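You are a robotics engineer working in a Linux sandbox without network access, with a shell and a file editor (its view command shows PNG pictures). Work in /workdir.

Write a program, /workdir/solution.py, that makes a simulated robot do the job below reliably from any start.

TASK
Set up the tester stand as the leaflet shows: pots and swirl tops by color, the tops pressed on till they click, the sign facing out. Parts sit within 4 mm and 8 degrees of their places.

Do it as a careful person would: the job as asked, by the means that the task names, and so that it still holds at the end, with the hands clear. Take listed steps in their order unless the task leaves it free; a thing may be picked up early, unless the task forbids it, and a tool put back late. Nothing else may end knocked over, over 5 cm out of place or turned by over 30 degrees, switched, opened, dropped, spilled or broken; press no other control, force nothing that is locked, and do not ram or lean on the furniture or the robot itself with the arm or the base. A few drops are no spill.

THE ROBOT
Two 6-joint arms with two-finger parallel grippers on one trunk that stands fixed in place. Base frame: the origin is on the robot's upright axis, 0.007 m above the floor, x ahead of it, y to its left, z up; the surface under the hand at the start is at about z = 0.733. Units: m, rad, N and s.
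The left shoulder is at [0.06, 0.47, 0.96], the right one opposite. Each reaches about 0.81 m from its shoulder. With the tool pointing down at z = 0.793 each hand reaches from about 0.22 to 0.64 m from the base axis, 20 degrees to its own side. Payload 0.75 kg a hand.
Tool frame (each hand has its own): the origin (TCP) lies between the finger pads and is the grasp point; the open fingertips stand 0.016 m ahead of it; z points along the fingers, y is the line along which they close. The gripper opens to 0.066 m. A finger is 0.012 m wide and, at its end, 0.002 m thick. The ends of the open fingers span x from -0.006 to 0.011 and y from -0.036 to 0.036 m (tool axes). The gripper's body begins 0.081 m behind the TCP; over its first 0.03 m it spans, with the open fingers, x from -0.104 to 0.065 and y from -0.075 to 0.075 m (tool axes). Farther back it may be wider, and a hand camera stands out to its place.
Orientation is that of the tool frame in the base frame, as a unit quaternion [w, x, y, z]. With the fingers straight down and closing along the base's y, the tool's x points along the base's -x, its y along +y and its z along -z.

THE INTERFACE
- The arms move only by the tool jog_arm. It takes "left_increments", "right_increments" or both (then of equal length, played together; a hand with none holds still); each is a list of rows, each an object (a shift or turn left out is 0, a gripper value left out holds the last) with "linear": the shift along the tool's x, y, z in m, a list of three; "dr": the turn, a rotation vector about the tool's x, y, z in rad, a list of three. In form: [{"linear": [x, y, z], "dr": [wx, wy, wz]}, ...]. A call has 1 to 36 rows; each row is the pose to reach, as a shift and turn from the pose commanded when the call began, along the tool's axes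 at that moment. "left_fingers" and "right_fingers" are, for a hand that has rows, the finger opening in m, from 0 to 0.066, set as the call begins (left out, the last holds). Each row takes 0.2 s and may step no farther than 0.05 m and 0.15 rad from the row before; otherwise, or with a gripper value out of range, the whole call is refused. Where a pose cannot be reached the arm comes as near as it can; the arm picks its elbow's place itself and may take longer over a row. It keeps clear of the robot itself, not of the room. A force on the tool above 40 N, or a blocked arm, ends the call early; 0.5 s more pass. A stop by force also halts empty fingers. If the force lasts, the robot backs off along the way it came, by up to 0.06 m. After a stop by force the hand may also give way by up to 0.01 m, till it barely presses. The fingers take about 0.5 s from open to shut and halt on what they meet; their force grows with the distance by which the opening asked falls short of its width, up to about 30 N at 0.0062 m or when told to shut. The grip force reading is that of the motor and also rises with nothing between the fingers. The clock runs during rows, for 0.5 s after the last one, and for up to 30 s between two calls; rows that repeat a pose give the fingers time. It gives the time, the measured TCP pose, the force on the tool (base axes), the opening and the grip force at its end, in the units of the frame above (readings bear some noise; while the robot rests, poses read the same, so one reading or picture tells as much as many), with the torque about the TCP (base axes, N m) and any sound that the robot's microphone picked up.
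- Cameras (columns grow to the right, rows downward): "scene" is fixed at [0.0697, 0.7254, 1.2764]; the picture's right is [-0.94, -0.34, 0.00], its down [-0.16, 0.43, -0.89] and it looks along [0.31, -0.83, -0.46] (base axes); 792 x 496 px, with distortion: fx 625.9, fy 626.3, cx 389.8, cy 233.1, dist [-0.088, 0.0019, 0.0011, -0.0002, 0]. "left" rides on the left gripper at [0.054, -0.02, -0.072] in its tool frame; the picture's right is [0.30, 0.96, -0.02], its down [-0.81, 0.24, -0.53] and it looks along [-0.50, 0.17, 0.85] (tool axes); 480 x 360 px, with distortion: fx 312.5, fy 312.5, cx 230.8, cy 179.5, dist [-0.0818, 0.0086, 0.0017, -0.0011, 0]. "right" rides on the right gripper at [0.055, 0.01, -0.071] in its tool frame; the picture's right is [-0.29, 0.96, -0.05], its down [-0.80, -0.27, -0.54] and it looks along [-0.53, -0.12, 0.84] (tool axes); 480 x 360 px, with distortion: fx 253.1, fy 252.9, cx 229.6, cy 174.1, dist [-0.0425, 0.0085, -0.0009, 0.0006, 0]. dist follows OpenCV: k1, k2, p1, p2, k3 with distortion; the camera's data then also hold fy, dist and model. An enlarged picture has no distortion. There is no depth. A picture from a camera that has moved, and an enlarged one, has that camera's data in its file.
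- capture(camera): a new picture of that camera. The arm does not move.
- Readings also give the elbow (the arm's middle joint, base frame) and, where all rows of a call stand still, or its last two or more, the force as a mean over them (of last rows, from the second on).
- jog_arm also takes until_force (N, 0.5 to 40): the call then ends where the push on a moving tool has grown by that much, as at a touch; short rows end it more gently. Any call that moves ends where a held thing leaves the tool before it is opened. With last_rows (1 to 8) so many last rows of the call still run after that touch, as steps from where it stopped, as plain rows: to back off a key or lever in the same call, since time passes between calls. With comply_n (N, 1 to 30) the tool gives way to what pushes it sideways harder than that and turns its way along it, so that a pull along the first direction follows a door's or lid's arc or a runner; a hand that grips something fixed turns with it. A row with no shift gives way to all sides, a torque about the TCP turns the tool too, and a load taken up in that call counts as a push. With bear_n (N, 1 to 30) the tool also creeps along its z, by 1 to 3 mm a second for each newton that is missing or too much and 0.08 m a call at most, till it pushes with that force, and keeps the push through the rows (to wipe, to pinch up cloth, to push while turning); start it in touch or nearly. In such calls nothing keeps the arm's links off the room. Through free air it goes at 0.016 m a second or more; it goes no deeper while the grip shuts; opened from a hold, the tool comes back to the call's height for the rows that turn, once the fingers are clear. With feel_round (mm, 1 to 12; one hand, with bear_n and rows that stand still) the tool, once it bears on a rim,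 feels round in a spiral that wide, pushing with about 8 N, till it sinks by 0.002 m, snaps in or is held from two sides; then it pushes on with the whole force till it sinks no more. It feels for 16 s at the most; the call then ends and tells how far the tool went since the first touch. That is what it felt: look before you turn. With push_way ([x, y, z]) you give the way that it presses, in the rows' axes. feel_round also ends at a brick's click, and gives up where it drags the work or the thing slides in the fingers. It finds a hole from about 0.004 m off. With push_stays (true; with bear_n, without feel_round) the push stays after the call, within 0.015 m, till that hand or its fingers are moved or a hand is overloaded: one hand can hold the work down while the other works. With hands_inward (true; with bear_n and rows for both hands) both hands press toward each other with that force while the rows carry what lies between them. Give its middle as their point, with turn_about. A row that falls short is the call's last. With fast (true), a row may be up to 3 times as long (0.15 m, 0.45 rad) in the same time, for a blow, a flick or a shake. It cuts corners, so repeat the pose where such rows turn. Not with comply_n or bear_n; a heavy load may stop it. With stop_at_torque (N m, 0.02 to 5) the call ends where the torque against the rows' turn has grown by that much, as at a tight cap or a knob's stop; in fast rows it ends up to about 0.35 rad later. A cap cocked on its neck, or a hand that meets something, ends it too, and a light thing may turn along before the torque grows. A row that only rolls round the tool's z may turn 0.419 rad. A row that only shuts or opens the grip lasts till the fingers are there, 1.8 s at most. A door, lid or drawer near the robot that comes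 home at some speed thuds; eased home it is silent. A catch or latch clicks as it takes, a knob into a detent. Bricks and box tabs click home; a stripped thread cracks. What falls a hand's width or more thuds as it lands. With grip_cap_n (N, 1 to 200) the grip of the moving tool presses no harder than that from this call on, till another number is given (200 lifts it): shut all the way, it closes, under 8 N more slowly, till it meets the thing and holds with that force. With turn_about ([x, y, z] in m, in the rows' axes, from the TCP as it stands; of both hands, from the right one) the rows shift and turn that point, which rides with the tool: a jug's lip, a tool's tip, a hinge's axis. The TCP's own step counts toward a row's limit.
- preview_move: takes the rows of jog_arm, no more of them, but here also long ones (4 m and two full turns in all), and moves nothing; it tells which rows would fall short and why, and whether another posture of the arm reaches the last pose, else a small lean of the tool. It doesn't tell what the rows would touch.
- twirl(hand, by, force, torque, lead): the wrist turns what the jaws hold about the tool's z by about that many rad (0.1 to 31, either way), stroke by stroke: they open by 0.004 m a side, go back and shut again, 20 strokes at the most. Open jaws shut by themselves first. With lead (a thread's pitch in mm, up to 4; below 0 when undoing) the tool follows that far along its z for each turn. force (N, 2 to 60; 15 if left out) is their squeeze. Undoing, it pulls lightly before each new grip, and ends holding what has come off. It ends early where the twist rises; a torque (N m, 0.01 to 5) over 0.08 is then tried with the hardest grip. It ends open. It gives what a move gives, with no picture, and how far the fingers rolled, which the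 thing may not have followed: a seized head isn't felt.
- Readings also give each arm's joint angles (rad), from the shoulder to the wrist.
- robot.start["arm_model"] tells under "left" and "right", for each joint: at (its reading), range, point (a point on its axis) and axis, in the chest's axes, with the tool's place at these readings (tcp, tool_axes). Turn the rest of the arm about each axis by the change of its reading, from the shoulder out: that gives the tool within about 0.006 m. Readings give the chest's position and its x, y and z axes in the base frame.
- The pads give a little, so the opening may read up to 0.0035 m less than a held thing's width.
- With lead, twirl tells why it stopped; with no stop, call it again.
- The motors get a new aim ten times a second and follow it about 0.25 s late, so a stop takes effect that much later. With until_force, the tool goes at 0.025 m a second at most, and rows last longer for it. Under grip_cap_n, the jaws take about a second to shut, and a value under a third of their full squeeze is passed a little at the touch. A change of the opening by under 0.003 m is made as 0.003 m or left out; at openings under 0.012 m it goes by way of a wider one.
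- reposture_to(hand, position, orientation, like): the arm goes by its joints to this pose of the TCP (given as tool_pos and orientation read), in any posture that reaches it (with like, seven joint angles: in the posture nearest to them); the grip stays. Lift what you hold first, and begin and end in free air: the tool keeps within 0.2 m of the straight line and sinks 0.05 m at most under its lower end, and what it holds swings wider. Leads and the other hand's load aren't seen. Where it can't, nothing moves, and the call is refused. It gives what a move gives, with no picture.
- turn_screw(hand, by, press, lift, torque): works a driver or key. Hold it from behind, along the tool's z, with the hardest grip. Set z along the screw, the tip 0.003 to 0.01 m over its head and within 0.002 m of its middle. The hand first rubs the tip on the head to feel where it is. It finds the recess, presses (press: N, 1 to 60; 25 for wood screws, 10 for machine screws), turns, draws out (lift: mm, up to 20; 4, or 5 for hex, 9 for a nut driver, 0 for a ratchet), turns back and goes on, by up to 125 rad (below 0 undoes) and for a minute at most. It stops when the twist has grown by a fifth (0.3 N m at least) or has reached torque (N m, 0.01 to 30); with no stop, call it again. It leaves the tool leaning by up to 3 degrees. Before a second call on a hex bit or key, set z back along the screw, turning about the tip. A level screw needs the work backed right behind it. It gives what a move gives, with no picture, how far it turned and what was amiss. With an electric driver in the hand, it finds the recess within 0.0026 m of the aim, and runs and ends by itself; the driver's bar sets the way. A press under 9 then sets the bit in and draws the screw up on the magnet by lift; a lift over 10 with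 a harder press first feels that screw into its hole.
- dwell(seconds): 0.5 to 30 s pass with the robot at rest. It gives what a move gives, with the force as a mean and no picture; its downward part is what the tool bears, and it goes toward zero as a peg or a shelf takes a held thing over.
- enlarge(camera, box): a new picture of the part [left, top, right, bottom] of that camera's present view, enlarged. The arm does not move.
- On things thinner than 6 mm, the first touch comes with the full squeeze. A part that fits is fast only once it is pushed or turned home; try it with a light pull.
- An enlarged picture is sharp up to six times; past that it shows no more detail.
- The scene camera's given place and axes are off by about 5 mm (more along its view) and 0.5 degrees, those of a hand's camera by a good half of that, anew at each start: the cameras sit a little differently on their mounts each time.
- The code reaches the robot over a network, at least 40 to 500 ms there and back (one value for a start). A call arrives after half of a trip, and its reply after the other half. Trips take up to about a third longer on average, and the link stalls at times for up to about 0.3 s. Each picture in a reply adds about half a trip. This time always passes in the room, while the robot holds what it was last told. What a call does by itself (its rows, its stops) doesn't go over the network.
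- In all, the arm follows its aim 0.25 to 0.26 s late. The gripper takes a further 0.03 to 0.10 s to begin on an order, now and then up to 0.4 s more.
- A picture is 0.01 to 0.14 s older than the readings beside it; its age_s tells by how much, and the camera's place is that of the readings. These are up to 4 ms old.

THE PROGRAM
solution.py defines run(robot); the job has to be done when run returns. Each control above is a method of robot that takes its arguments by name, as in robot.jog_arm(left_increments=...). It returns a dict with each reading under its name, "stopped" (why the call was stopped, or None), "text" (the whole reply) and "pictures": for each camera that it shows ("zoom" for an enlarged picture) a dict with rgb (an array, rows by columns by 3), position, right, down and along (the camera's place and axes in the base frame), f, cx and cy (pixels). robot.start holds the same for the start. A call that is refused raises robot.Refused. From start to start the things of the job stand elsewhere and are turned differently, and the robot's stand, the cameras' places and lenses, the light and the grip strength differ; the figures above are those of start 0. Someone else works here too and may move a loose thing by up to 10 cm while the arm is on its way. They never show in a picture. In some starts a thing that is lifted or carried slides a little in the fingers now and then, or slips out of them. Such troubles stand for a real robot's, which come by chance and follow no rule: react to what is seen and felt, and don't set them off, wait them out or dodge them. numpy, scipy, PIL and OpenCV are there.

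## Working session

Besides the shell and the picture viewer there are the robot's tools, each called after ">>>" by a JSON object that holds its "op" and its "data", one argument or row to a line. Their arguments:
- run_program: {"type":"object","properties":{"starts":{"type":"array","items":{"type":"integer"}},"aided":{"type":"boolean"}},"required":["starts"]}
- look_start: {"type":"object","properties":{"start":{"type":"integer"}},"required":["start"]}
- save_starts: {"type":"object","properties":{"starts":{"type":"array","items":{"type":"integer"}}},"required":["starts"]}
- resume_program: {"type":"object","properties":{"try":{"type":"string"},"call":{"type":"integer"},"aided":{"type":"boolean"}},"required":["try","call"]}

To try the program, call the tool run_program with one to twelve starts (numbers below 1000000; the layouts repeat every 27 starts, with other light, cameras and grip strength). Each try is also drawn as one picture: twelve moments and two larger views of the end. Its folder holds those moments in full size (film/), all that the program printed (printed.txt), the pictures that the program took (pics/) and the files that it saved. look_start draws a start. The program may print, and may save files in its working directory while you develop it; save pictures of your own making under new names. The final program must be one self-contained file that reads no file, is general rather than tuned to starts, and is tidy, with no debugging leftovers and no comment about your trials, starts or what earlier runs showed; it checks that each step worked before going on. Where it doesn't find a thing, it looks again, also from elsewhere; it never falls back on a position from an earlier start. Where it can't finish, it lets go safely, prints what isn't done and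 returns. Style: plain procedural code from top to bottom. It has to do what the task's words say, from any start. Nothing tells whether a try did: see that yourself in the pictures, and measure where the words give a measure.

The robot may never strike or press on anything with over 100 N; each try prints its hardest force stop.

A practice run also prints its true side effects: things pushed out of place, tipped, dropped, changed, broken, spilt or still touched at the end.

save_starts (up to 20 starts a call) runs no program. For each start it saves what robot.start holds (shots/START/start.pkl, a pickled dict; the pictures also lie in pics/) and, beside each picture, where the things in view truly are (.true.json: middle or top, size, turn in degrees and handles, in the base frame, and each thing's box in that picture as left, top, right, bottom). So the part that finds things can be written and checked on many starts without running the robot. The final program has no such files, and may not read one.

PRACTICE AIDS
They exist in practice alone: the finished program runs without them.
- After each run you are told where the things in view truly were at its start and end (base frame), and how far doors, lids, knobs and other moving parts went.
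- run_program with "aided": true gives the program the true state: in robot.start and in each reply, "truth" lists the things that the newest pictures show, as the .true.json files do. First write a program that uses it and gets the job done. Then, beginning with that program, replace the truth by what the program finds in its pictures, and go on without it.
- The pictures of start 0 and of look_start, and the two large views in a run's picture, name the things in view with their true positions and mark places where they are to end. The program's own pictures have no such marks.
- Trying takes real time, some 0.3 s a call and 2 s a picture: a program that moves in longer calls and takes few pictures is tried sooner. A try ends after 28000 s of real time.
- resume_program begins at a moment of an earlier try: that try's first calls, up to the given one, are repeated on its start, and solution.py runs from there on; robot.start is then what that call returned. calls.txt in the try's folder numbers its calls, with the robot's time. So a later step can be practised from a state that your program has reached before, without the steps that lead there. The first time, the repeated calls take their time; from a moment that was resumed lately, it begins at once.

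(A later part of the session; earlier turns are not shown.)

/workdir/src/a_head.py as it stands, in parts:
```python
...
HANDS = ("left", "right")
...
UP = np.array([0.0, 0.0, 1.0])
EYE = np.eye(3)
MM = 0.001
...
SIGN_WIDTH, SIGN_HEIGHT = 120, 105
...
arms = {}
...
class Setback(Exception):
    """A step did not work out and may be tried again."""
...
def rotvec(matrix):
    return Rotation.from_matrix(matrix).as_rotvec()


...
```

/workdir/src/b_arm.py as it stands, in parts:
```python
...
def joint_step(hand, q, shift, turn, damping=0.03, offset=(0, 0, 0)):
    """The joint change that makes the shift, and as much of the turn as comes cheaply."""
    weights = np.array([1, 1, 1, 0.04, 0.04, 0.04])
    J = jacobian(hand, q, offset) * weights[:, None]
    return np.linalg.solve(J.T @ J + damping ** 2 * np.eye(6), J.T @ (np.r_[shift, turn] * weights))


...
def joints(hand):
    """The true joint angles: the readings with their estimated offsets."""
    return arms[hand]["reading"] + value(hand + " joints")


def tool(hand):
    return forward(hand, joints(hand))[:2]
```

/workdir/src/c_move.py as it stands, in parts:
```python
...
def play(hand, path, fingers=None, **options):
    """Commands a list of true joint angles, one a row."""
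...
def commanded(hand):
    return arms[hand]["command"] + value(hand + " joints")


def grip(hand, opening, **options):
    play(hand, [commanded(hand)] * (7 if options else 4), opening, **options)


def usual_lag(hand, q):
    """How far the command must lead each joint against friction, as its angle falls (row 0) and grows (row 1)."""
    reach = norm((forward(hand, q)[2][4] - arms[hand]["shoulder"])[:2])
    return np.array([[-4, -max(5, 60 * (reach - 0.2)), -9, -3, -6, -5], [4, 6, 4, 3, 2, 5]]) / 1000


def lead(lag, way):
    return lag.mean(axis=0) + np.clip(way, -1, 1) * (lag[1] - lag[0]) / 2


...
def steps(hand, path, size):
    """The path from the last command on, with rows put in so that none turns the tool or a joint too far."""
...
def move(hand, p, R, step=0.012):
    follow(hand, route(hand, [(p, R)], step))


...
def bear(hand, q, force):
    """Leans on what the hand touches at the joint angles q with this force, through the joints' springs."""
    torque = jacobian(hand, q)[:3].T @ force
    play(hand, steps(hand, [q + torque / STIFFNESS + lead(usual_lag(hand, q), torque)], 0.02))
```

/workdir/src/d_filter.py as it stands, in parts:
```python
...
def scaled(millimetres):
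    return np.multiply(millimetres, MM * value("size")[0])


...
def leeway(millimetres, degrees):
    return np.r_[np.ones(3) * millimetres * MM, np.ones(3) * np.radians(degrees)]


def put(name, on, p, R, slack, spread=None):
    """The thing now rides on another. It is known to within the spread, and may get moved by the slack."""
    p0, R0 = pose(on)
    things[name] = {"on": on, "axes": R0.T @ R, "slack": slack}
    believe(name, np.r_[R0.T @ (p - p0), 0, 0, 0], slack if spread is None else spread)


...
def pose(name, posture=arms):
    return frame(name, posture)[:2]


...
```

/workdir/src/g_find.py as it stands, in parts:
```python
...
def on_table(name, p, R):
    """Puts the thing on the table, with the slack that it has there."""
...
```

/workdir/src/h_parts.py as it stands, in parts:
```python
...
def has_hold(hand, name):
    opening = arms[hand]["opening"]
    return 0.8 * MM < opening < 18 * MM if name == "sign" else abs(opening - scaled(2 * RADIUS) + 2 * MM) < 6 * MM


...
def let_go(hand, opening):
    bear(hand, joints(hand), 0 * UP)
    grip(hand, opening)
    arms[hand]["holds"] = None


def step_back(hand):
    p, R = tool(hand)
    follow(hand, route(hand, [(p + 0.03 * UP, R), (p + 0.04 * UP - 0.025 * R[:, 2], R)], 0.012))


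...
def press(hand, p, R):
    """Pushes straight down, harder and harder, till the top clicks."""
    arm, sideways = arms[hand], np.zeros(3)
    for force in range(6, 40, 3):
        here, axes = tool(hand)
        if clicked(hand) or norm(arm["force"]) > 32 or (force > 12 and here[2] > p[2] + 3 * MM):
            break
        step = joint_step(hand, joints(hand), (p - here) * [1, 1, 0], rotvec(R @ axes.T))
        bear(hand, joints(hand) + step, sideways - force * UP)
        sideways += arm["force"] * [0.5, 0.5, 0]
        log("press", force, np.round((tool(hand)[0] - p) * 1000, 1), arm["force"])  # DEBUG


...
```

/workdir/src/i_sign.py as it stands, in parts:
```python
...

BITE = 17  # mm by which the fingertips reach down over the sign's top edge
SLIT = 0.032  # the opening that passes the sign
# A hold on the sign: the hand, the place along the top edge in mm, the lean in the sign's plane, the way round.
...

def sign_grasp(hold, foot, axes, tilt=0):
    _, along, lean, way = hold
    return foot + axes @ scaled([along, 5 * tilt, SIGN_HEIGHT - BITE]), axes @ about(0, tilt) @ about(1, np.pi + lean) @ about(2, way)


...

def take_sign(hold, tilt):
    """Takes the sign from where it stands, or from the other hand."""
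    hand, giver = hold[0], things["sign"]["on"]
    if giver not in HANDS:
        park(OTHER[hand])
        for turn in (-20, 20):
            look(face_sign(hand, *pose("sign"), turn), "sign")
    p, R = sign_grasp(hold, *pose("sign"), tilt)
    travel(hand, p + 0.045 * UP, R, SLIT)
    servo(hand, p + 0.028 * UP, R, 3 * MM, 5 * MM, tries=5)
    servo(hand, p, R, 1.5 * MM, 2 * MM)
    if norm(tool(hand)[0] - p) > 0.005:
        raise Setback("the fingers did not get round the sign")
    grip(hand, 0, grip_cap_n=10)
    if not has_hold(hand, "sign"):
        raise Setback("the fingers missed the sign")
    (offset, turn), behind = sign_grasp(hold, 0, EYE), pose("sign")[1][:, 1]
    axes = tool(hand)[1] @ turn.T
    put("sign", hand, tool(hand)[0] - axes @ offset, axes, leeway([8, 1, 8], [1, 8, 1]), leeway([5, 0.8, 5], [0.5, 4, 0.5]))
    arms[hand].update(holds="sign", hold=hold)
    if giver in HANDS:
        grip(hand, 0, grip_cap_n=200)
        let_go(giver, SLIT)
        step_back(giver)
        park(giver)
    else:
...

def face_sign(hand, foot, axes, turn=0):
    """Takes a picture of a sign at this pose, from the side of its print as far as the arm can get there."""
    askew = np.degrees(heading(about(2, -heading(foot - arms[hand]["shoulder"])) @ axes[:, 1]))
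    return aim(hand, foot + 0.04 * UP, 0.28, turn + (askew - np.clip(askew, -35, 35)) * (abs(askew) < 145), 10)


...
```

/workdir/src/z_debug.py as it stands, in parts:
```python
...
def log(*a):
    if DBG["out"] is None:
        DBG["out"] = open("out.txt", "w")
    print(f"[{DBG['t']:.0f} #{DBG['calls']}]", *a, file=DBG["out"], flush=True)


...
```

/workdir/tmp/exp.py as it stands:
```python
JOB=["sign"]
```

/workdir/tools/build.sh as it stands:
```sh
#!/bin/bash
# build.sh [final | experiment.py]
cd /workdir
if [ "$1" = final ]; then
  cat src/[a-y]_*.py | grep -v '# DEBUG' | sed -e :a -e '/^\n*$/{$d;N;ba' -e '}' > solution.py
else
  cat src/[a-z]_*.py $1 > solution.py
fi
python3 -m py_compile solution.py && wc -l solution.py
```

View /workdir/tmp/m.png

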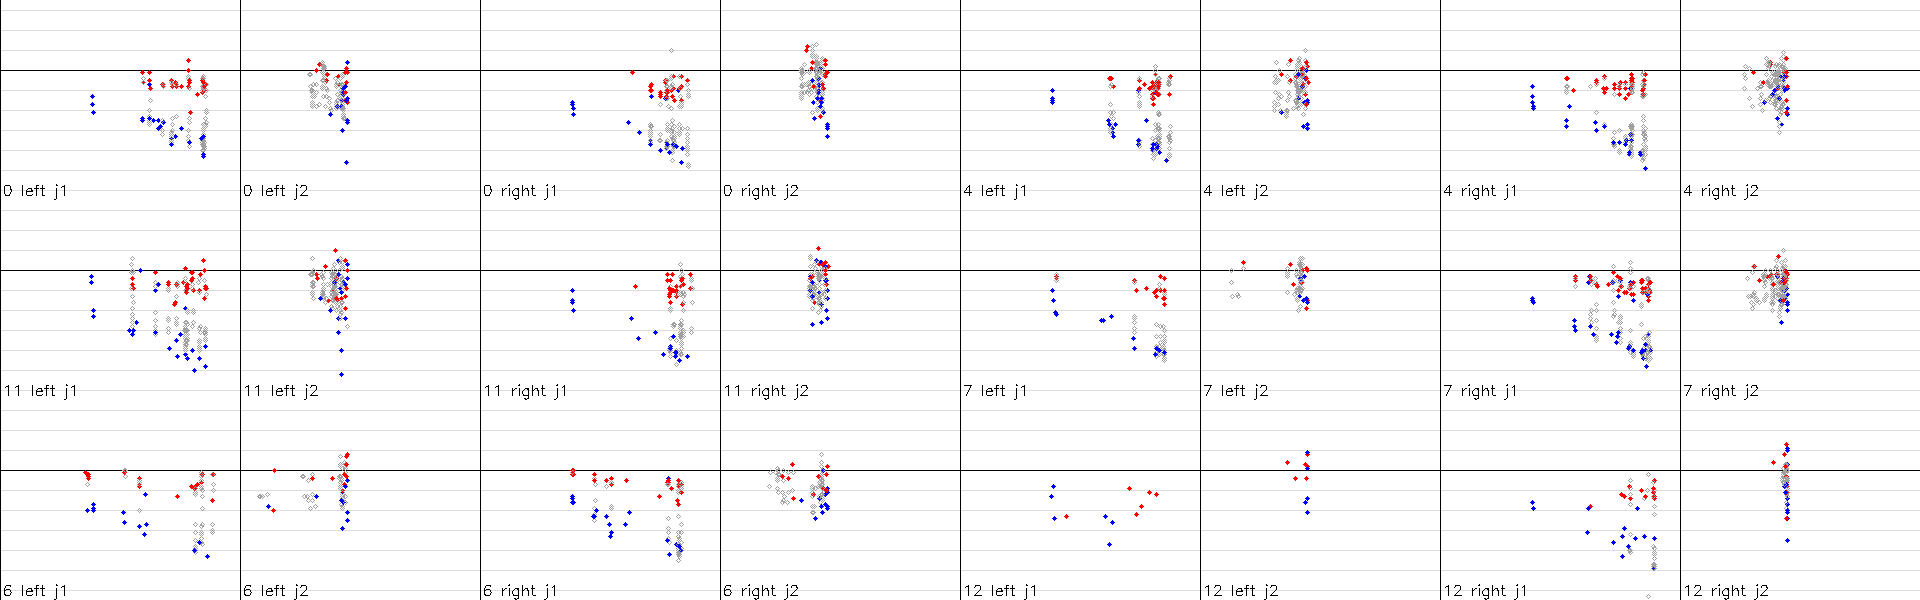

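```bash
cd /workdir && python3 - <<'E'
p='src/c_move.py'; s=open(p).read()
s=s.replace('''def grip(hand, opening, **options):
    play(hand, [commanded(hand)] * (7 if options else 4), opening, **options)''','''def grip(hand, opening, force=200):
    play(hand, [commanded(hand)] * 5, opening, grip_cap_n=force)''')
s=s.replace('''[[-4, -max(5, 60 * (reach - 0.2)), -9, -3, -6, -5], [4, 6, 4, 3, 2, 5]]''','''[[-4, -70 * reach, -14, -3, -7, -5], [4, -15 * reach, -1, 3, 2, 5]]''')
open(p,'w').write(s)
p='src/h_parts.py'; s=open(p).read()
s=s.replace("range(6, 40, 3)","range(10, 44, 3)").replace("force > 12 and","force > 16 and")
open(p,'w').write(s)
p='src/i_sign.py'; s=open(p).read()
s=s.replace('''    return foot + axes @ scaled([along, 5 * tilt, SIGN_HEIGHT - BITE]), axes @''','''    p = foot + axes @ scaled([along, 5 * tilt, SIGN_HEIGHT - BITE + 7 * tilt])
    return p, axes @''')
old=s[s.index("    grip(hand, 0, grip_cap_n=10)"):s.index("def face_sign")]
s=s.replace(old,'''    if giver not in HANDS:
        draw_out(hand, p, R)
    grip(hand, 0)
    if not has_hold(hand, "sign"):
        raise Setback("the fingers missed the sign")
    offset, turn = sign_grasp(hold, 0, EYE)
    axes = tool(hand)[1] @ turn.T
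    put("sign", hand, tool(hand)[0] - axes @ offset, axes, leeway([8, 1, 8], [1, 8, 1]), leeway([5, 0.8, 5], [0.5, 4, 0.5]))
    arms[hand].update(holds="sign", hold=hold)
    if giver in HANDS:
        let_go(giver, SLIT)
        step_back(giver)


''')
s=s.replace('''def take_sign(''','''def draw_out(hand, p, R):
    """Lifts the sign out of its rails with a light grip; a hard one would wedge it between them."""
    grip(hand, 0, 10)
    for height in (0.03, 0.04, 0.05):
        move(hand, p + height * UP, R, 0.003)
        if tool(hand)[0][2] > p[2] + 0.022 and arms[hand]["opening"] < 5 * MM:
            return
    raise Setback("the sign sticks in its rails")


def take_sign(''')
open(p,'w').write(s)
E
tools/build.sh tmp/exp.py
cat > tools/res.py <<'E'
E
```

```text
1437 solution.py
```

>>> {"op": "run_program", "data": {
  "starts": [12,7],
  "aided": true
}}

```text
start 12: the program ran to its end; ended at 555 s after 280 calls; force stops 0; side effects: try card was dropped, not set down; picture: runs/015_start12/film.png
truly, at the start (base frame, m): tester stand middle [0.447, 0.029, 0.754], turned 35.0 degrees; red tester pot middle [0.575, -0.288, 0.744], turned -172.0 degrees; orange tester pot middle [0.397, 0.205, 0.744], turned 120.0 degrees; yellow tester pot middle [0.497, -0.38, 0.744], turned 44.0 degrees; green tester pot middle [0.648, 0.107, 0.744], turned 16.0 degrees; blue tester pot middle [0.295, -0.2, 0.744], turned -14.0 degrees; tester sign middle [0.73, -0.256, 0.79], turned -75.0 degrees; red swirl top middle [0.501, 0.223, 0.75], turned 108.0 degrees; orange swirl top middle [0.462, -0.327, 0.75], turned 145.0 degrees; yellow swirl top middle [0.239, 0.174, 0.75], turned -140.0 degrees; green swirl top middle [0.313, 0.155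, 0.75], turned -23.0 degrees; blue swirl top middle [0.5, -0.233, 0.75], turned -91.0 degrees; shelf divider middle [0.568, -0.508, 0.762], turned -75.0 degrees; glue stick pack middle [0.657, -0.447, 0.774], turned -109.0 degrees; shelf divider middle [0.572, -0.54, 0.762], turned -74.0 degrees; shelf divider middle [0.597, -0.569, 0.762], turned -66.0 degrees
truly, at the end (base frame, m): tester stand middle [0.447, 0.029, 0.754], turned 35.0 degrees; red tester pot middle [0.575, -0.288, 0.744], turned -172.0 degrees; orange tester pot middle [0.397, 0.205, 0.744], turned 120.0 degrees; yellow tester pot middle [0.497, -0.38, 0.744], turned 44.0 degrees; green tester pot middle [0.648, 0.107, 0.744], turned 16.0 degrees; blue tester pot middle [0.295, -0.2, 0.744], turned -14.0 degrees; tester sign middle [0.754, -0.255, 0.751], turned -70.0 degrees; red swirl top middle [0.501, 0.223, 0.75], turned 108.0 degrees; orange swirl top middle [0.462, -0.327, 0.75], turned 145.0 degrees; yellow swirl top middle [0.239, 0.174, 0.75], turned -140.0 degrees; green swirl top middle [0.313, 0.155, 0.75], turned -23.0 degrees; blue swirl top middle [0.5, -0.233, 0.75], turned -91.0 degrees; shelf divider middle [0.568, -0.508, 0.762], turned -75.0 degrees; shelf divider middle [0.572, -0.54, 0.762], turned -74.0 degrees; shelf divider middle [0.597, -0.569, 0.762], turned -66.0 degrees; glue stick pack middle [0.657, -0.447, 0.774], turned -109.0 degrees
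sign: the right arm was stopped: stopped in row 5 (right hand): the held thing left the tool; the commanded pose is now the measured one
sign: the sign is not where it was
sign: the sign is nowhere to be seen
sign: the sign is nowhere to be seen
sign: the sign is nowhere to be seen
sign: the sign is nowhere to be seen
sign: the sign is nowhere to be seen
sign: the sign is nowhere to be seen
sign: the sign is nowhere to be seen
sign: the sign is nowhere to be seen

start 7: the program ran to its end; ended at 571 s after 297 calls; force stops 0; side effects: try card was dropped, not set down; picture: runs/015_start7/film.png
truly, at the start (base frame, m): tester stand middle [0.507, -0.071, 0.769], turned 7.0 degrees; red tester pot middle [0.572, 0.084, 0.759], turned -123.0 degrees; orange tester pot middle [0.353, 0.175, 0.759], turned 134.0 degrees; yellow tester pot middle [0.64, 0.326, 0.759], turned 115.0 degrees; green tester pot middle [0.445, -0.293, 0.759], turned 50.0 degrees; blue tester pot middle [0.489, -0.409, 0.759], turned -96.0 degrees; tester sign middle [0.739, -0.336, 0.805], turned -82.0 degrees; red swirl top middle [0.347, 0.062, 0.765], turned 83.0 degrees; orange swirl top middle [0.657, -0.24, 0.765], turned -162.0 degrees; yellow swirl top middle [0.556, -0.211, 0.765], turned 49.0 degrees; green swirl top middle [0.5, -0.279, 0.765], turned 74.0 degrees; blue swirl top middle [0.438, 0.02, 0.765], turned 11.0 degrees; glue stick pack middle [0.623, -0.51, 0.793], turned -83.0 degrees
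truly, at the end (base frame, m): tester stand middle [0.507, -0.071, 0.769], turned 7.0 degrees; red tester pot middle [0.572, 0.084, 0.759], turned -123.0 degrees; orange tester pot middle [0.353, 0.175, 0.759], turned 134.0 degrees; yellow tester pot middle [0.64, 0.326, 0.759], turned 115.0 degrees; green tester pot middle [0.445, -0.293, 0.759], turned 50.0 degrees; blue tester pot middle [0.489, -0.409, 0.759], turned -96.0 degrees; tester sign middle [0.815, -0.331, 0.748], turned -91.0 degrees; red swirl top middle [0.347, 0.062, 0.765], turned 83.0 degrees; orange swirl top middle [0.657, -0.24, 0.765], turned -162.0 degrees; yellow swirl top middle [0.556, -0.211, 0.765], turned 49.0 degrees; green swirl top middle [0.5, -0.279, 0.765], turned 74.0 degrees; blue swirl top middle [0.438, 0.02, 0.765], turned 11.0 degrees; shelf divider middle [0.551, -0.571, 0.776], turned -82.0 degrees; shelf divider middle [0.556, -0.61, 0.776], turned -82.0 degrees; glue stick pack middle [0.623, -0.51, 0.793], turned -83.0 degrees; shelf divider middle [0.568, -0.659, 0.776], turned -83.0 degrees
sign: the right arm was stopped: stopped in row 12 (right hand): the held thing left the tool; the commanded pose is now the measured one
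sign: the sign is not where it was
sign: the sign is nowhere to be seen
sign: the sign is nowhere to be seen
sign: the sign is nowhere to be seen
sign: the sign is nowhere to be seen
sign: the sign is nowhere to be seen
sign: the sign is nowhere to be seen
sign: the sign is nowhere to be seen
sign: the sign is nowhere to be seen
```

```bash
cd /workdir && for s in 12 7; do echo == $s; sed -n '/plan/,$p' runs/015_start$s/out.txt | cut -c1-150 | head -12; awk '$1>=35 && $1<=44' runs/015_start$s/moves.txt | sed 's/  */ /g' | cut -c1-100; done
```

```text
== 12
[51 #28] plan sign 40 [('right', -42, -18, 0)] take 10.9 rest 0.6
[67 #30] look sign err[-0.2, 0.9, -2.7] tilt 0.6/1 yaw-0.0 True 0.86 chi1; []
[71 #32] look sign err[-0.2, 1.1, -2.8] tilt 0.7/1 yaw-0.0 True 0.85 chi2; []
[80 #35] servo ok 2 [-1.5  0.1 -1.8] turn [-0.1 -0.2  0.2] F [ 2.7  0.5 -0.6]
[84 #38] servo ok 3 [-1.2  0.4 -1.8] turn [ 0.1 -0.5  0.1] F [0.3 1.  1.4]
[92 #41] EVENT right {'stopped': 'stopped in row 5 (right hand): the held thing left the tool; the commanded pose is now the measured one', 'stopped i
[92 #41] SETBACK sign the right arm was stopped: stopped in row 5 (right hand): the held thing left the tool; the commanded pose is now the measured o
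[99 #45] plan sign 40 [('right', -42, -18, 0)] take 11.0 rest 0.6
[104 #47] look sign err[-24.2, 0.1, 36.2] tilt 0.7/72 yaw-5.0 False -0.02 chi-1; []
[104 #47] SETBACK sign the sign is not where it was
[109 #51] guesses sign []
[159 #77] guesses sign [(0.36, [0.72, 0.15], 1), (0.41, [0.74, 0.15], 1), (0.44, [0.73, 0.16], 1), (0.38, [0.74, 0.16], 1)]
35 79.6 right [ 724.3 -213.6 857.4] [ 3. -48. 1. -5. -12. 5.] [ 2.7 0.5 -0.6] 0.0319 0.1 [ 0.5 1.32 
36 81.4 right [ 723. -214.2 841.1] [ 5. -25. 9. -7. -14. 8.] [-7.8 -4.5 -0.4] 0.0319 0.1 [ 0.5 1.35 
37 82.6 right [ 724.4 -213.6 833.4] [ 4. -9. -8. 0. 1. 4.] [1.6 0.6 1.9] 0.0319 0.0 [ 0.5 1.35 0.34 
38 83.6 right [ 724. -213.8 829.4] [ 6. -12. -3. -1. -1. 4.] [0.3 1. 1.4] 0.0319 0.0 [ 0.5 1.35 0.34
39 86.4 right [ 722.1 -213.9 823.6] [ 5. -22. 4. -5. -11. 11.] [1.4 2.4 4.8] 0.0154 7.7 [ 0.5 1.36 0
40 90.5 right [ 718.5 -215.7 851. ] [ 0. -34. -32. -3. -2. -1.] [-2.6 -1.4 -2.5] 0.01 7.4 [ 0.5 1.29
41 92.5 right [ 720.9 -214.7 867.6] [ 1. -23. -11. -6. -14. -3.] [-5.3 -3.4 -0.3] 0.0 18.8 [ 0.5 1.2
42 94.1 right [ 722.7 -213.3 872.9] [ 0. -22. -1. -2. 3. 5.] [ 1.8 1.6 -1.5] 0.0 18.0 [ 0.5 1.29 0.3
43 96.2 right [ 722.8 -213.2 872.8] [ 0. -22. -1. -2. 3. 5.] [ 3.6 1.5 -1.3] 0.0199 0.1 [ 0.5 1.29 0
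44 98.2 right [ 725. -211.1 929.5] [-1. 2. 9. -2. 0. 5.] [-4.9 -2.4 0.1] 0.0199 0.0 [ 0.5 1.29 0.14 
== 7
[50 #28] plan sign 32 [('right', 0, -18, 0)] take 8.2 rest 1.6
[68 #30] look sign err[1.8, -0.1, -2.1] tilt 0.3/0 yaw0.6 True 0.85 chi1; []
[71 #32] look sign err[1.7, 0.0, -2.0] tilt 0.3/0 yaw0.5 True 0.87 chi2; []
[79 #34] servo ok 1 [0.1 1.2 3.4] turn [-0.2 -0.7  0.4] F [1.3 0.3 1.4]
[87 #40] servo ok 6 [0.7 1.  1.8] turn [ 0.3 -1.   0.4] F [-7.  -3.   0.4]
[93 #42] EVENT right {'stopped': 'stopped in row 12 (right hand): the held thing left the tool; the commanded pose is now the measured one', 'stopped 
[93 #42] SETBACK sign the right arm was stopped: stopped in row 12 (right hand): the held thing left the tool; the commanded pose is now the measured 
[100 #46] plan sign 32 [('right', 0, -18, 0)] take 8.3 rest 1.6
[104 #48] look sign err[-74.3, -4.9, 55.0] tilt 0.3/90 yaw9.5 False 0.00 chi-1; []
[104 #48] SETBACK sign the sign is not where it was
[113 #54] guesses sign []
[162 #80] guesses sign [(0.35, [0.75, -0.03], 1), (0.35, [0.75, -0.02], 1)]
35 79.8 right [ 742.4 -336.4 852.8] [ 7. 0. -27. -6. 8. -2.] [1.2 0.2 2.3] 0.032 0.0 [ 0.31 1.33 0.2
36 81.0 right [ 742.5 -337.4 837.3] [ 7. -12. -10. -5. -1. 4.] [-2.5 -1.8 1.1] 0.032 0.0 [ 0.31 1.35
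37 82.7 right [ 743.9 -335.3 844.1] [ 8. -43. -1. -9. -6. 9.] [ 9.3 2.7 -0.9] 0.032 0.1 [ 0.31 1.34 
38 83.9 right [ 742.2 -336.5 836.4] [ 4. -31. -21. -3. 5. 0.] [ 0.6 -0.4 -1.4] 0.032 0.1 [ 0.31 1.34
39 85.2 right [ 743.7 -335.6 845.1] [ 5. -38. -11. -8. -1. 4.] [ 5.4 1.9 -0.4] 0.032 0.0 [ 0.31 1.33
40 86.8 right [ 742.7 -336.6 840.1] [ 4. -13. -13. -4. -2. 2.] [-7. -3. 0.4] 0.032 0.1 [ 0.31 1.33 0
41 89.9 right [ 744. -336. 839.5] [ 3. -16. -13. 1. 7. 2.] [5.6 1.9 5.5] 0.0125 7.9 [ 0.31 1.34 0.29
42 93.4 right [ 743.5 -334.2 873.8] [ -1. -40. -8. -2. 2. 5.] [-2.8 -0.6 0.2] 0.0 5.7 [ 0.31 1.29 0.
43 95.0 right [ 743.9 -334.3 878.4] [ 0. -26. 8. -2. -14. -0.] [-0.9 -0.5 -1.8] 0.0 4.9 [ 0.31 1.29 
44 97.1 right [ 745.1 -333. 880.1] [ 0. -17. -8. -3. 4. -2.] [ 9.3 3.1 -0.7] 0.0201 0.0 [ 0.31 1.28 
```

```bash
cd /workdir
python3 - <<'E'
p='src/c_move.py'; s=open(p).read()
s=s.replace('''def grip(hand, opening, force=200):
    play(hand, [commanded(hand)] * 5, opening, grip_cap_n=force)


''','')
s=s.replace(", **options","")
s+='''def grip(hand, opening):
    q = joints(hand)
    play(hand, steps(hand, [q + lead(usual_lag(hand, q), 0)] * 4, 0.05), opening)


'''
open(p,'w').write(s)
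p='src/i_sign.py'; s=open(p).read()
s=s.replace('''    p = foot + axes @ scaled([along, 5 * tilt, SIGN_HEIGHT - BITE + 7 * tilt])
    return p, axes @''','''    place = [along, 2.5, SIGN_HEIGHT - 10] if tilt > 0.1 else [along, 0, SIGN_HEIGHT - 17]
    return foot + axes @ scaled(place), axes @''')
s=s.replace('''def sign_grasp(hold, foot, axes, tilt=0):
''','''def sign_grasp(hold, foot, axes, tilt=0):
    """The tool's pose. Tilted fingers take less of the sign; else they would wedge it between its rails."""
''')
s=s.replace("BITE = 17  # mm by which the fingertips reach down over the sign's top edge\n","")
old=s[s.index("def draw_out"):s.index("def take_sign")]
s=s.replace(old,'''def draw_out(hand, p, R):
    """Pulls straight up, harder while the sign sticks, till it is free and lies to the pads."""
    force, last = 4, p[2]
    for _ in range(16):
        here, axes = tool(hand)
        log("pull", force, np.round((here - p) * 1000, 1), arms[hand]["force"], arms[hand]["opening"])  # DEBUG
        if here[2] > p[2] + 0.02 and arms[hand]["opening"] < 3.5 * MM:
            return True
        force, last = min(22, force + 2 * (here[2] < last + 2 * MM)), here[2]
        step = joint_step(hand, joints(hand), (p - here) * [1, 1, 0] + 0.004 * UP, rotvec(R @ axes.T))
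        bear(hand, joints(hand) + step, force * UP + 6 * R[:, 1] * R[2, 1])
    return False


''')
s=s.replace('''    if giver not in HANDS:
        draw_out(hand, p, R)
''','')
s=s.replace('''    offset, turn = sign_grasp(hold, 0, EYE)
''','''    (offset, turn), standing = sign_grasp(hold, 0, EYE), pose("sign")
''')
s=s.replace('''        step_back(giver)
''','''        step_back(giver)
    elif draw_out(hand, p, R):
        move(hand, p + 0.055 * UP - 0.08 * tilt * standing[1][:, 1], R)
    else:
        move(hand, p, R, 0.004)
        on_table("sign", *standing)
        let_go(hand, SLIT)
        raise Setback("the sign sticks")
''')
open(p,'w').write(s)
E
tail -12 src/c_move.py; tools/build.sh tmp/exp.py
```

```text
def bear(hand, q, force):
    """Leans on what the hand touches at the joint angles q with this force, through the joints' springs."""
    torque = jacobian(hand, q)[:3].T @ force
    play(hand, steps(hand, [q + torque / STIFFNESS + lead(usual_lag(hand, q), torque)], 0.02))


def grip(hand, opening):
    q = joints(hand)
    play(hand, steps(hand, [q + lead(usual_lag(hand, q), 0)] * 4, 0.05), opening)


1447 solution.py
```

>>> {"op": "run_program", "data": {
  "starts": [12,7],
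  "aided": true
}}

```text
start 12: the program ran to its end; ended at 187 s after 91 calls; force stops 0; side effects: none; picture: runs/016_start12/film.png
truly, at the start (base frame, m): tester stand middle [0.447, 0.029, 0.754], turned 35.0 degrees; red tester pot middle [0.575, -0.288, 0.744], turned -172.0 degrees; orange tester pot middle [0.397, 0.205, 0.744], turned 120.0 degrees; yellow tester pot middle [0.497, -0.38, 0.744], turned 44.0 degrees; green tester pot middle [0.648, 0.107, 0.744], turned 16.0 degrees; blue tester pot middle [0.295, -0.2, 0.744], turned -14.0 degrees; tester sign middle [0.73, -0.256, 0.79], turned -75.0 degrees; red swirl top middle [0.501, 0.223, 0.75], turned 108.0 degrees; orange swirl top middle [0.462, -0.327, 0.75], turned 145.0 degrees; yellow swirl top middle [0.239, 0.174, 0.75], turned -140.0 degrees; green swirl top middle [0.313, 0.155, 0.75], turned -23.0 degrees; blue swirl top middle [0.5, -0.233, 0.75], turned -91.0 degrees; shelf divider middle [0.568, -0.508, 0.762], turned -75.0 degrees; glue stick pack middle [0.657, -0.447, 0.774], turned -109.0 degrees; shelf divider middle [0.572, -0.54, 0.762], turned -74.0 degrees; shelf divider middle [0.597, -0.569, 0.762], turned -66.0 degrees
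truly, at the end (base frame, m): tester stand middle [0.447, 0.029, 0.754], turned 35.0 degrees; red tester pot middle [0.575, -0.288, 0.744], turned -172.0 degrees; orange tester pot middle [0.397, 0.205, 0.744], turned 120.0 degrees; yellow tester pot middle [0.497, -0.38, 0.744], turned 44.0 degrees; green tester pot middle [0.648, 0.107, 0.744], turned 16.0 degrees; blue tester pot middle [0.295, -0.2, 0.744], turned -14.0 degrees; tester sign middle [0.42, 0.066, 0.81], turned 35.0 degrees; red swirl top middle [0.501, 0.223, 0.75], turned 108.0 degrees; orange swirl top middle [0.462, -0.327, 0.75], turned 145.0 degrees; yellow swirl top middle [0.239, 0.174, 0.75], turned -140.0 degrees; green swirl top middle [0.313, 0.155, 0.75], turned -23.0 degrees; blue swirl top middle [0.5, -0.233, 0.75], turned -91.0 degrees; shelf divider middle [0.568, -0.508, 0.762], turned -75.0 degrees; shelf divider middle [0.572, -0.54, 0.762], turned -74.0 degrees; shelf divider middle [0.597, -0.569, 0.762], turned -66.0 degrees; glue stick pack middle [0.657, -0.447, 0.774], turned -109.0 degrees
sign: the right arm was stopped: stopped in row 9 (right hand): the held thing left the tool; the commanded pose is now the measured one

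start 7: the program ran to its end; ended at 142 s after 67 calls; force stops 0; side effects: none; picture: runs/016_start7/film.png
truly, at the start (base frame, m): tester stand middle [0.507, -0.071, 0.769], turned 7.0 degrees; red tester pot middle [0.572, 0.084, 0.759], turned -123.0 degrees; orange tester pot middle [0.353, 0.175, 0.759], turned 134.0 degrees; yellow tester pot middle [0.64, 0.326, 0.759], turned 115.0 degrees; green tester pot middle [0.445, -0.293, 0.759], turned 50.0 degrees; blue tester pot middle [0.489, -0.409, 0.759], turned -96.0 degrees; tester sign middle [0.739, -0.336, 0.805], turned -82.0 degrees; red swirl top middle [0.347, 0.062, 0.765], turned 83.0 degrees; orange swirl top middle [0.657, -0.24, 0.765], turned -162.0 degrees; yellow swirl top middle [0.556, -0.211, 0.765], turned 49.0 degrees; green swirl top middle [0.5, -0.279, 0.765], turned 74.0 degrees; blue swirl top middle [0.438, 0.02, 0.765], turned 11.0 degrees; glue stick pack middle [0.623, -0.51, 0.793], turned -83.0 degrees
truly, at the end (base frame, m): tester stand middle [0.507, -0.071, 0.769], turned 7.0 degrees; red tester pot middle [0.572, 0.084, 0.759], turned -123.0 degrees; orange tester pot middle [0.353, 0.175, 0.759], turned 134.0 degrees; yellow tester pot middle [0.64, 0.326, 0.759], turned 115.0 degrees; green tester pot middle [0.445, -0.293, 0.759], turned 50.0 degrees; blue tester pot middle [0.489, -0.409, 0.759], turned -96.0 degrees; tester sign middle [0.502, -0.031, 0.824], turned 7.0 degrees; red swirl top middle [0.347, 0.062, 0.765], turned 83.0 degrees; orange swirl top middle [0.657, -0.24, 0.765], turned -162.0 degrees; yellow swirl top middle [0.556, -0.211, 0.765], turned 49.0 degrees; green swirl top middle [0.5, -0.279, 0.765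], turned 74.0 degrees; blue swirl top middle [0.438, 0.02, 0.765], turned 11.0 degrees; shelf divider middle [0.551, -0.571, 0.776], turned -82.0 degrees; shelf divider middle [0.556, -0.61, 0.776], turned -82.0 degrees; glue stick pack middle [0.623, -0.51, 0.793], turned -83.0 degrees; shelf divider middle [0.568, -0.659, 0.776], turned -83.0 degrees
```

```bash
cd /workdir && for s in 12 7; do echo == $s; sed -n '/plan/,$p' runs/016_start$s/out.txt | cut -c1-130 | head -26;  done
```

```text
== 12
[51 #28] plan sign 40 [('right', -42, -18, 0)] take 10.8 rest 0.6
[66 #30] look sign err[-0.2, 0.9, -2.6] tilt 0.6/1 yaw0.0 True 0.85 chi1; []
[69 #32] look sign err[-0.2, 1.1, -2.7] tilt 0.6/1 yaw-0.0 True 0.85 chi2; []
[77 #34] servo ok 1 [ 0.7 -0.4  2.1] turn [ 0.1 -0.6 -0.3] F [2.3 1.3 1.4]
[80 #37] servo ok 3 [-0.5 -1.1  0.5] turn [-0.2 -0.7 -0.1] F [ 3.8  2.8 -2.3]
[82 #38] pull 4 [-0.3  1.   0.7] [-3.9 -1.3  1.2] 0.0114
[86 #39] EVENT right {'stopped': 'stopped in row 9 (right hand): the held thing left the tool; the commanded pose is now the measu
[86 #39] SETBACK sign the right arm was stopped: stopped in row 9 (right hand): the held thing left the tool; the commanded pose i
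[100 #47] guesses sign [(0.74, [0.73, -0.26], 1), (0.78, [0.72, -0.26], 1)]
[100 #47] found sign err[-1.8, 0.8, -3.6] tilt 3.1/4 yaw-0.1
[100 #47] plan sign 32 [('right', -42, -18, 0)] take 8.8 rest 0.6
[104 #49] look sign err[-1.9, 0.8, -3.4] tilt 3.3/4 yaw-0.1 True 0.85 chi4; []
[107 #51] look sign err[-1.8, 0.8, -3.4] tilt 3.4/4 yaw-0.1 True 0.85 chi3; []
[116 #54] servo ok 2 [-1.2  0.5 -1.9] turn [-0.2 -0.2  0. ] F [ 0.5  0.8 -2.9]
[123 #59] servo ok 5 [-0.8 -0.3 -1.4] turn [ 0.3 -0.8  0.7] F [ 4.6  2.2 -1.7]
[124 #60] pull 4 [-0.1  0.9  2.3] [1.6 2.9 4.6] 0.0083
[127 #61] pull 4 [ 7.  -1.2 17.9] [ 0.7  2.  -2.4] 0.0079
[128 #62] pull 4 [13.9 -3.6 50. ] [ 6.1  3.5 -0.8] 0.0016
[139 #66] look sign err[-1.1, -0.7, -3.2] tilt 33.4/34 yaw0.3 True 0.83 chi12; ['stand']
[139 #66] pinch on sign [-44.446  -0.65  107.603] 18.067137342341667
[142 #68] look sign err[-1.0, 0.4, -3.1] tilt 33.3/34 yaw0.4 True 0.93 chi1; ['stand']
[142 #68] pinch on sign [-44.207  -0.619 107.598] 18.05099441677042
[158 #72] look stand err[-2.5, 1.0, -2.0] tilt 0.0/0 yaw0.2 True 0.92 chi0; []
[158 #72] sign err[-1.9, 1.5, -3.2] tilt 0.1/0 yaw-0.1
[158 #73] look ['stand']
[165 #78] servo ok 5 [ 0.2 -0.9 -0.5] turn [ 0.  -0.1 -0. ] F [3.1 5.9 0. ]
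== 7
[50 #28] plan sign 32 [('right', 0, -18, 0)] take 8.2 rest 1.5
[66 #30] look sign err[1.7, -0.1, -2.0] tilt 0.3/0 yaw0.5 True 0.86 chi1; []
[69 #32] look sign err[1.6, 0.0, -1.9] tilt 0.3/0 yaw0.5 True 0.87 chi1; []
[77 #34] servo ok 1 [-0.3  0.9  0.1] turn [-0.2 -0.5  0.2] F [-0.6 -0.2  1.4]
[79 #36] servo ok 2 [0.6 1.  1. ] turn [ 0.2 -1.4  0. ] F [ 0.  -1.   1.4]
[81 #37] pull 4 [-3.3 -1.9 -4. ] [-9.8 -2.9  1.4] 0.0096
[83 #38] pull 6 [ 4.5 -0.2  8.2] [-5.4 -0.7 -4.2] 0.0112
[85 #39] pull 6 [13.9 -3.1 46.5] [-2.2  0.5 -0.5] 0.0017
[95 #43] look sign err[0.5, -0.8, -2.4] tilt 33.3/33 yaw0.2 True 0.91 chi4; ['stand']
[95 #43] pinch on sign [-0.363 -0.802 98.179] 18.157722873108373
[98 #45] look sign err[0.6, -0.7, -2.5] tilt 33.2/33 yaw0.2 True 0.93 chi1; ['stand']
[98 #45] pinch on sign [-0.227 -0.815 98.321] 18.147197653898928
[114 #49] look stand err[1.4, 0.2, -1.2] tilt 0.0/0 yaw0.2 True 0.93 chi0; []
[114 #49] sign err[2.5, 0.9, -1.8] tilt 0.1/0 yaw0.0
[114 #50] look ['stand']
[119 #53] servo ok 3 [-1.   0.1 -1.2] turn [ 0.1 -0.1 -0. ] F [5.9 6.1 0.3]
[119 #54] sign err[1.3, 0.4, -2.9] tilt 0.1/1 yaw0.2 stand err[1.5, 0.3, -0.8] tilt 0.0/0 yaw0.2
[125 #59] servo ok 5 [-0.2 -0.6  1.3] turn [ 0.5 -0.5 -0.1] F [3.7 3.4 3.7]
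[125 #60] sign err[1.9, 0.6, -1.3] tilt 0.7/0 yaw0.3 stand err[1.5, 0.3, -0.8] tilt 0.0/0 yaw0.2
[138 #66] look stand err[1.6, 0.3, -0.9] tilt 0.0/0 yaw0.2 True 0.77 chi0; sign err[1.3, -0.4, -0.4] tilt 2.3/3 yaw0.3 True 0.81 c
```

```bash
cd /workdir && wc -l src/* && cat tools/build.sh && cat tmp/exp.py
```

```text
   69 src/a_head.py
   77 src/b_arm.py
  133 src/c_move.py
   84 src/d_filter.py
  271 src/e_see.py
  118 src/f_plan.py
  199 src/g_find.py
  213 src/h_parts.py
  173 src/i_sign.py
   60 src/k_run.py
   49 src/z_debug.py
 1446 total
#!/bin/bash
# build.sh [final | experiment.py]
cd /workdir
if [ "$1" = final ]; then
  cat src/[a-y]_*.py | grep -v '# DEBUG' | sed -e :a -e '/^\n*$/{$d;N;ba' -e '}' > solution.py
else
  cat src/[a-z]_*.py $1 > solution.py
fi
python3 -m py_compile solution.py && wc -l solution.py
JOB=["sign"]
```

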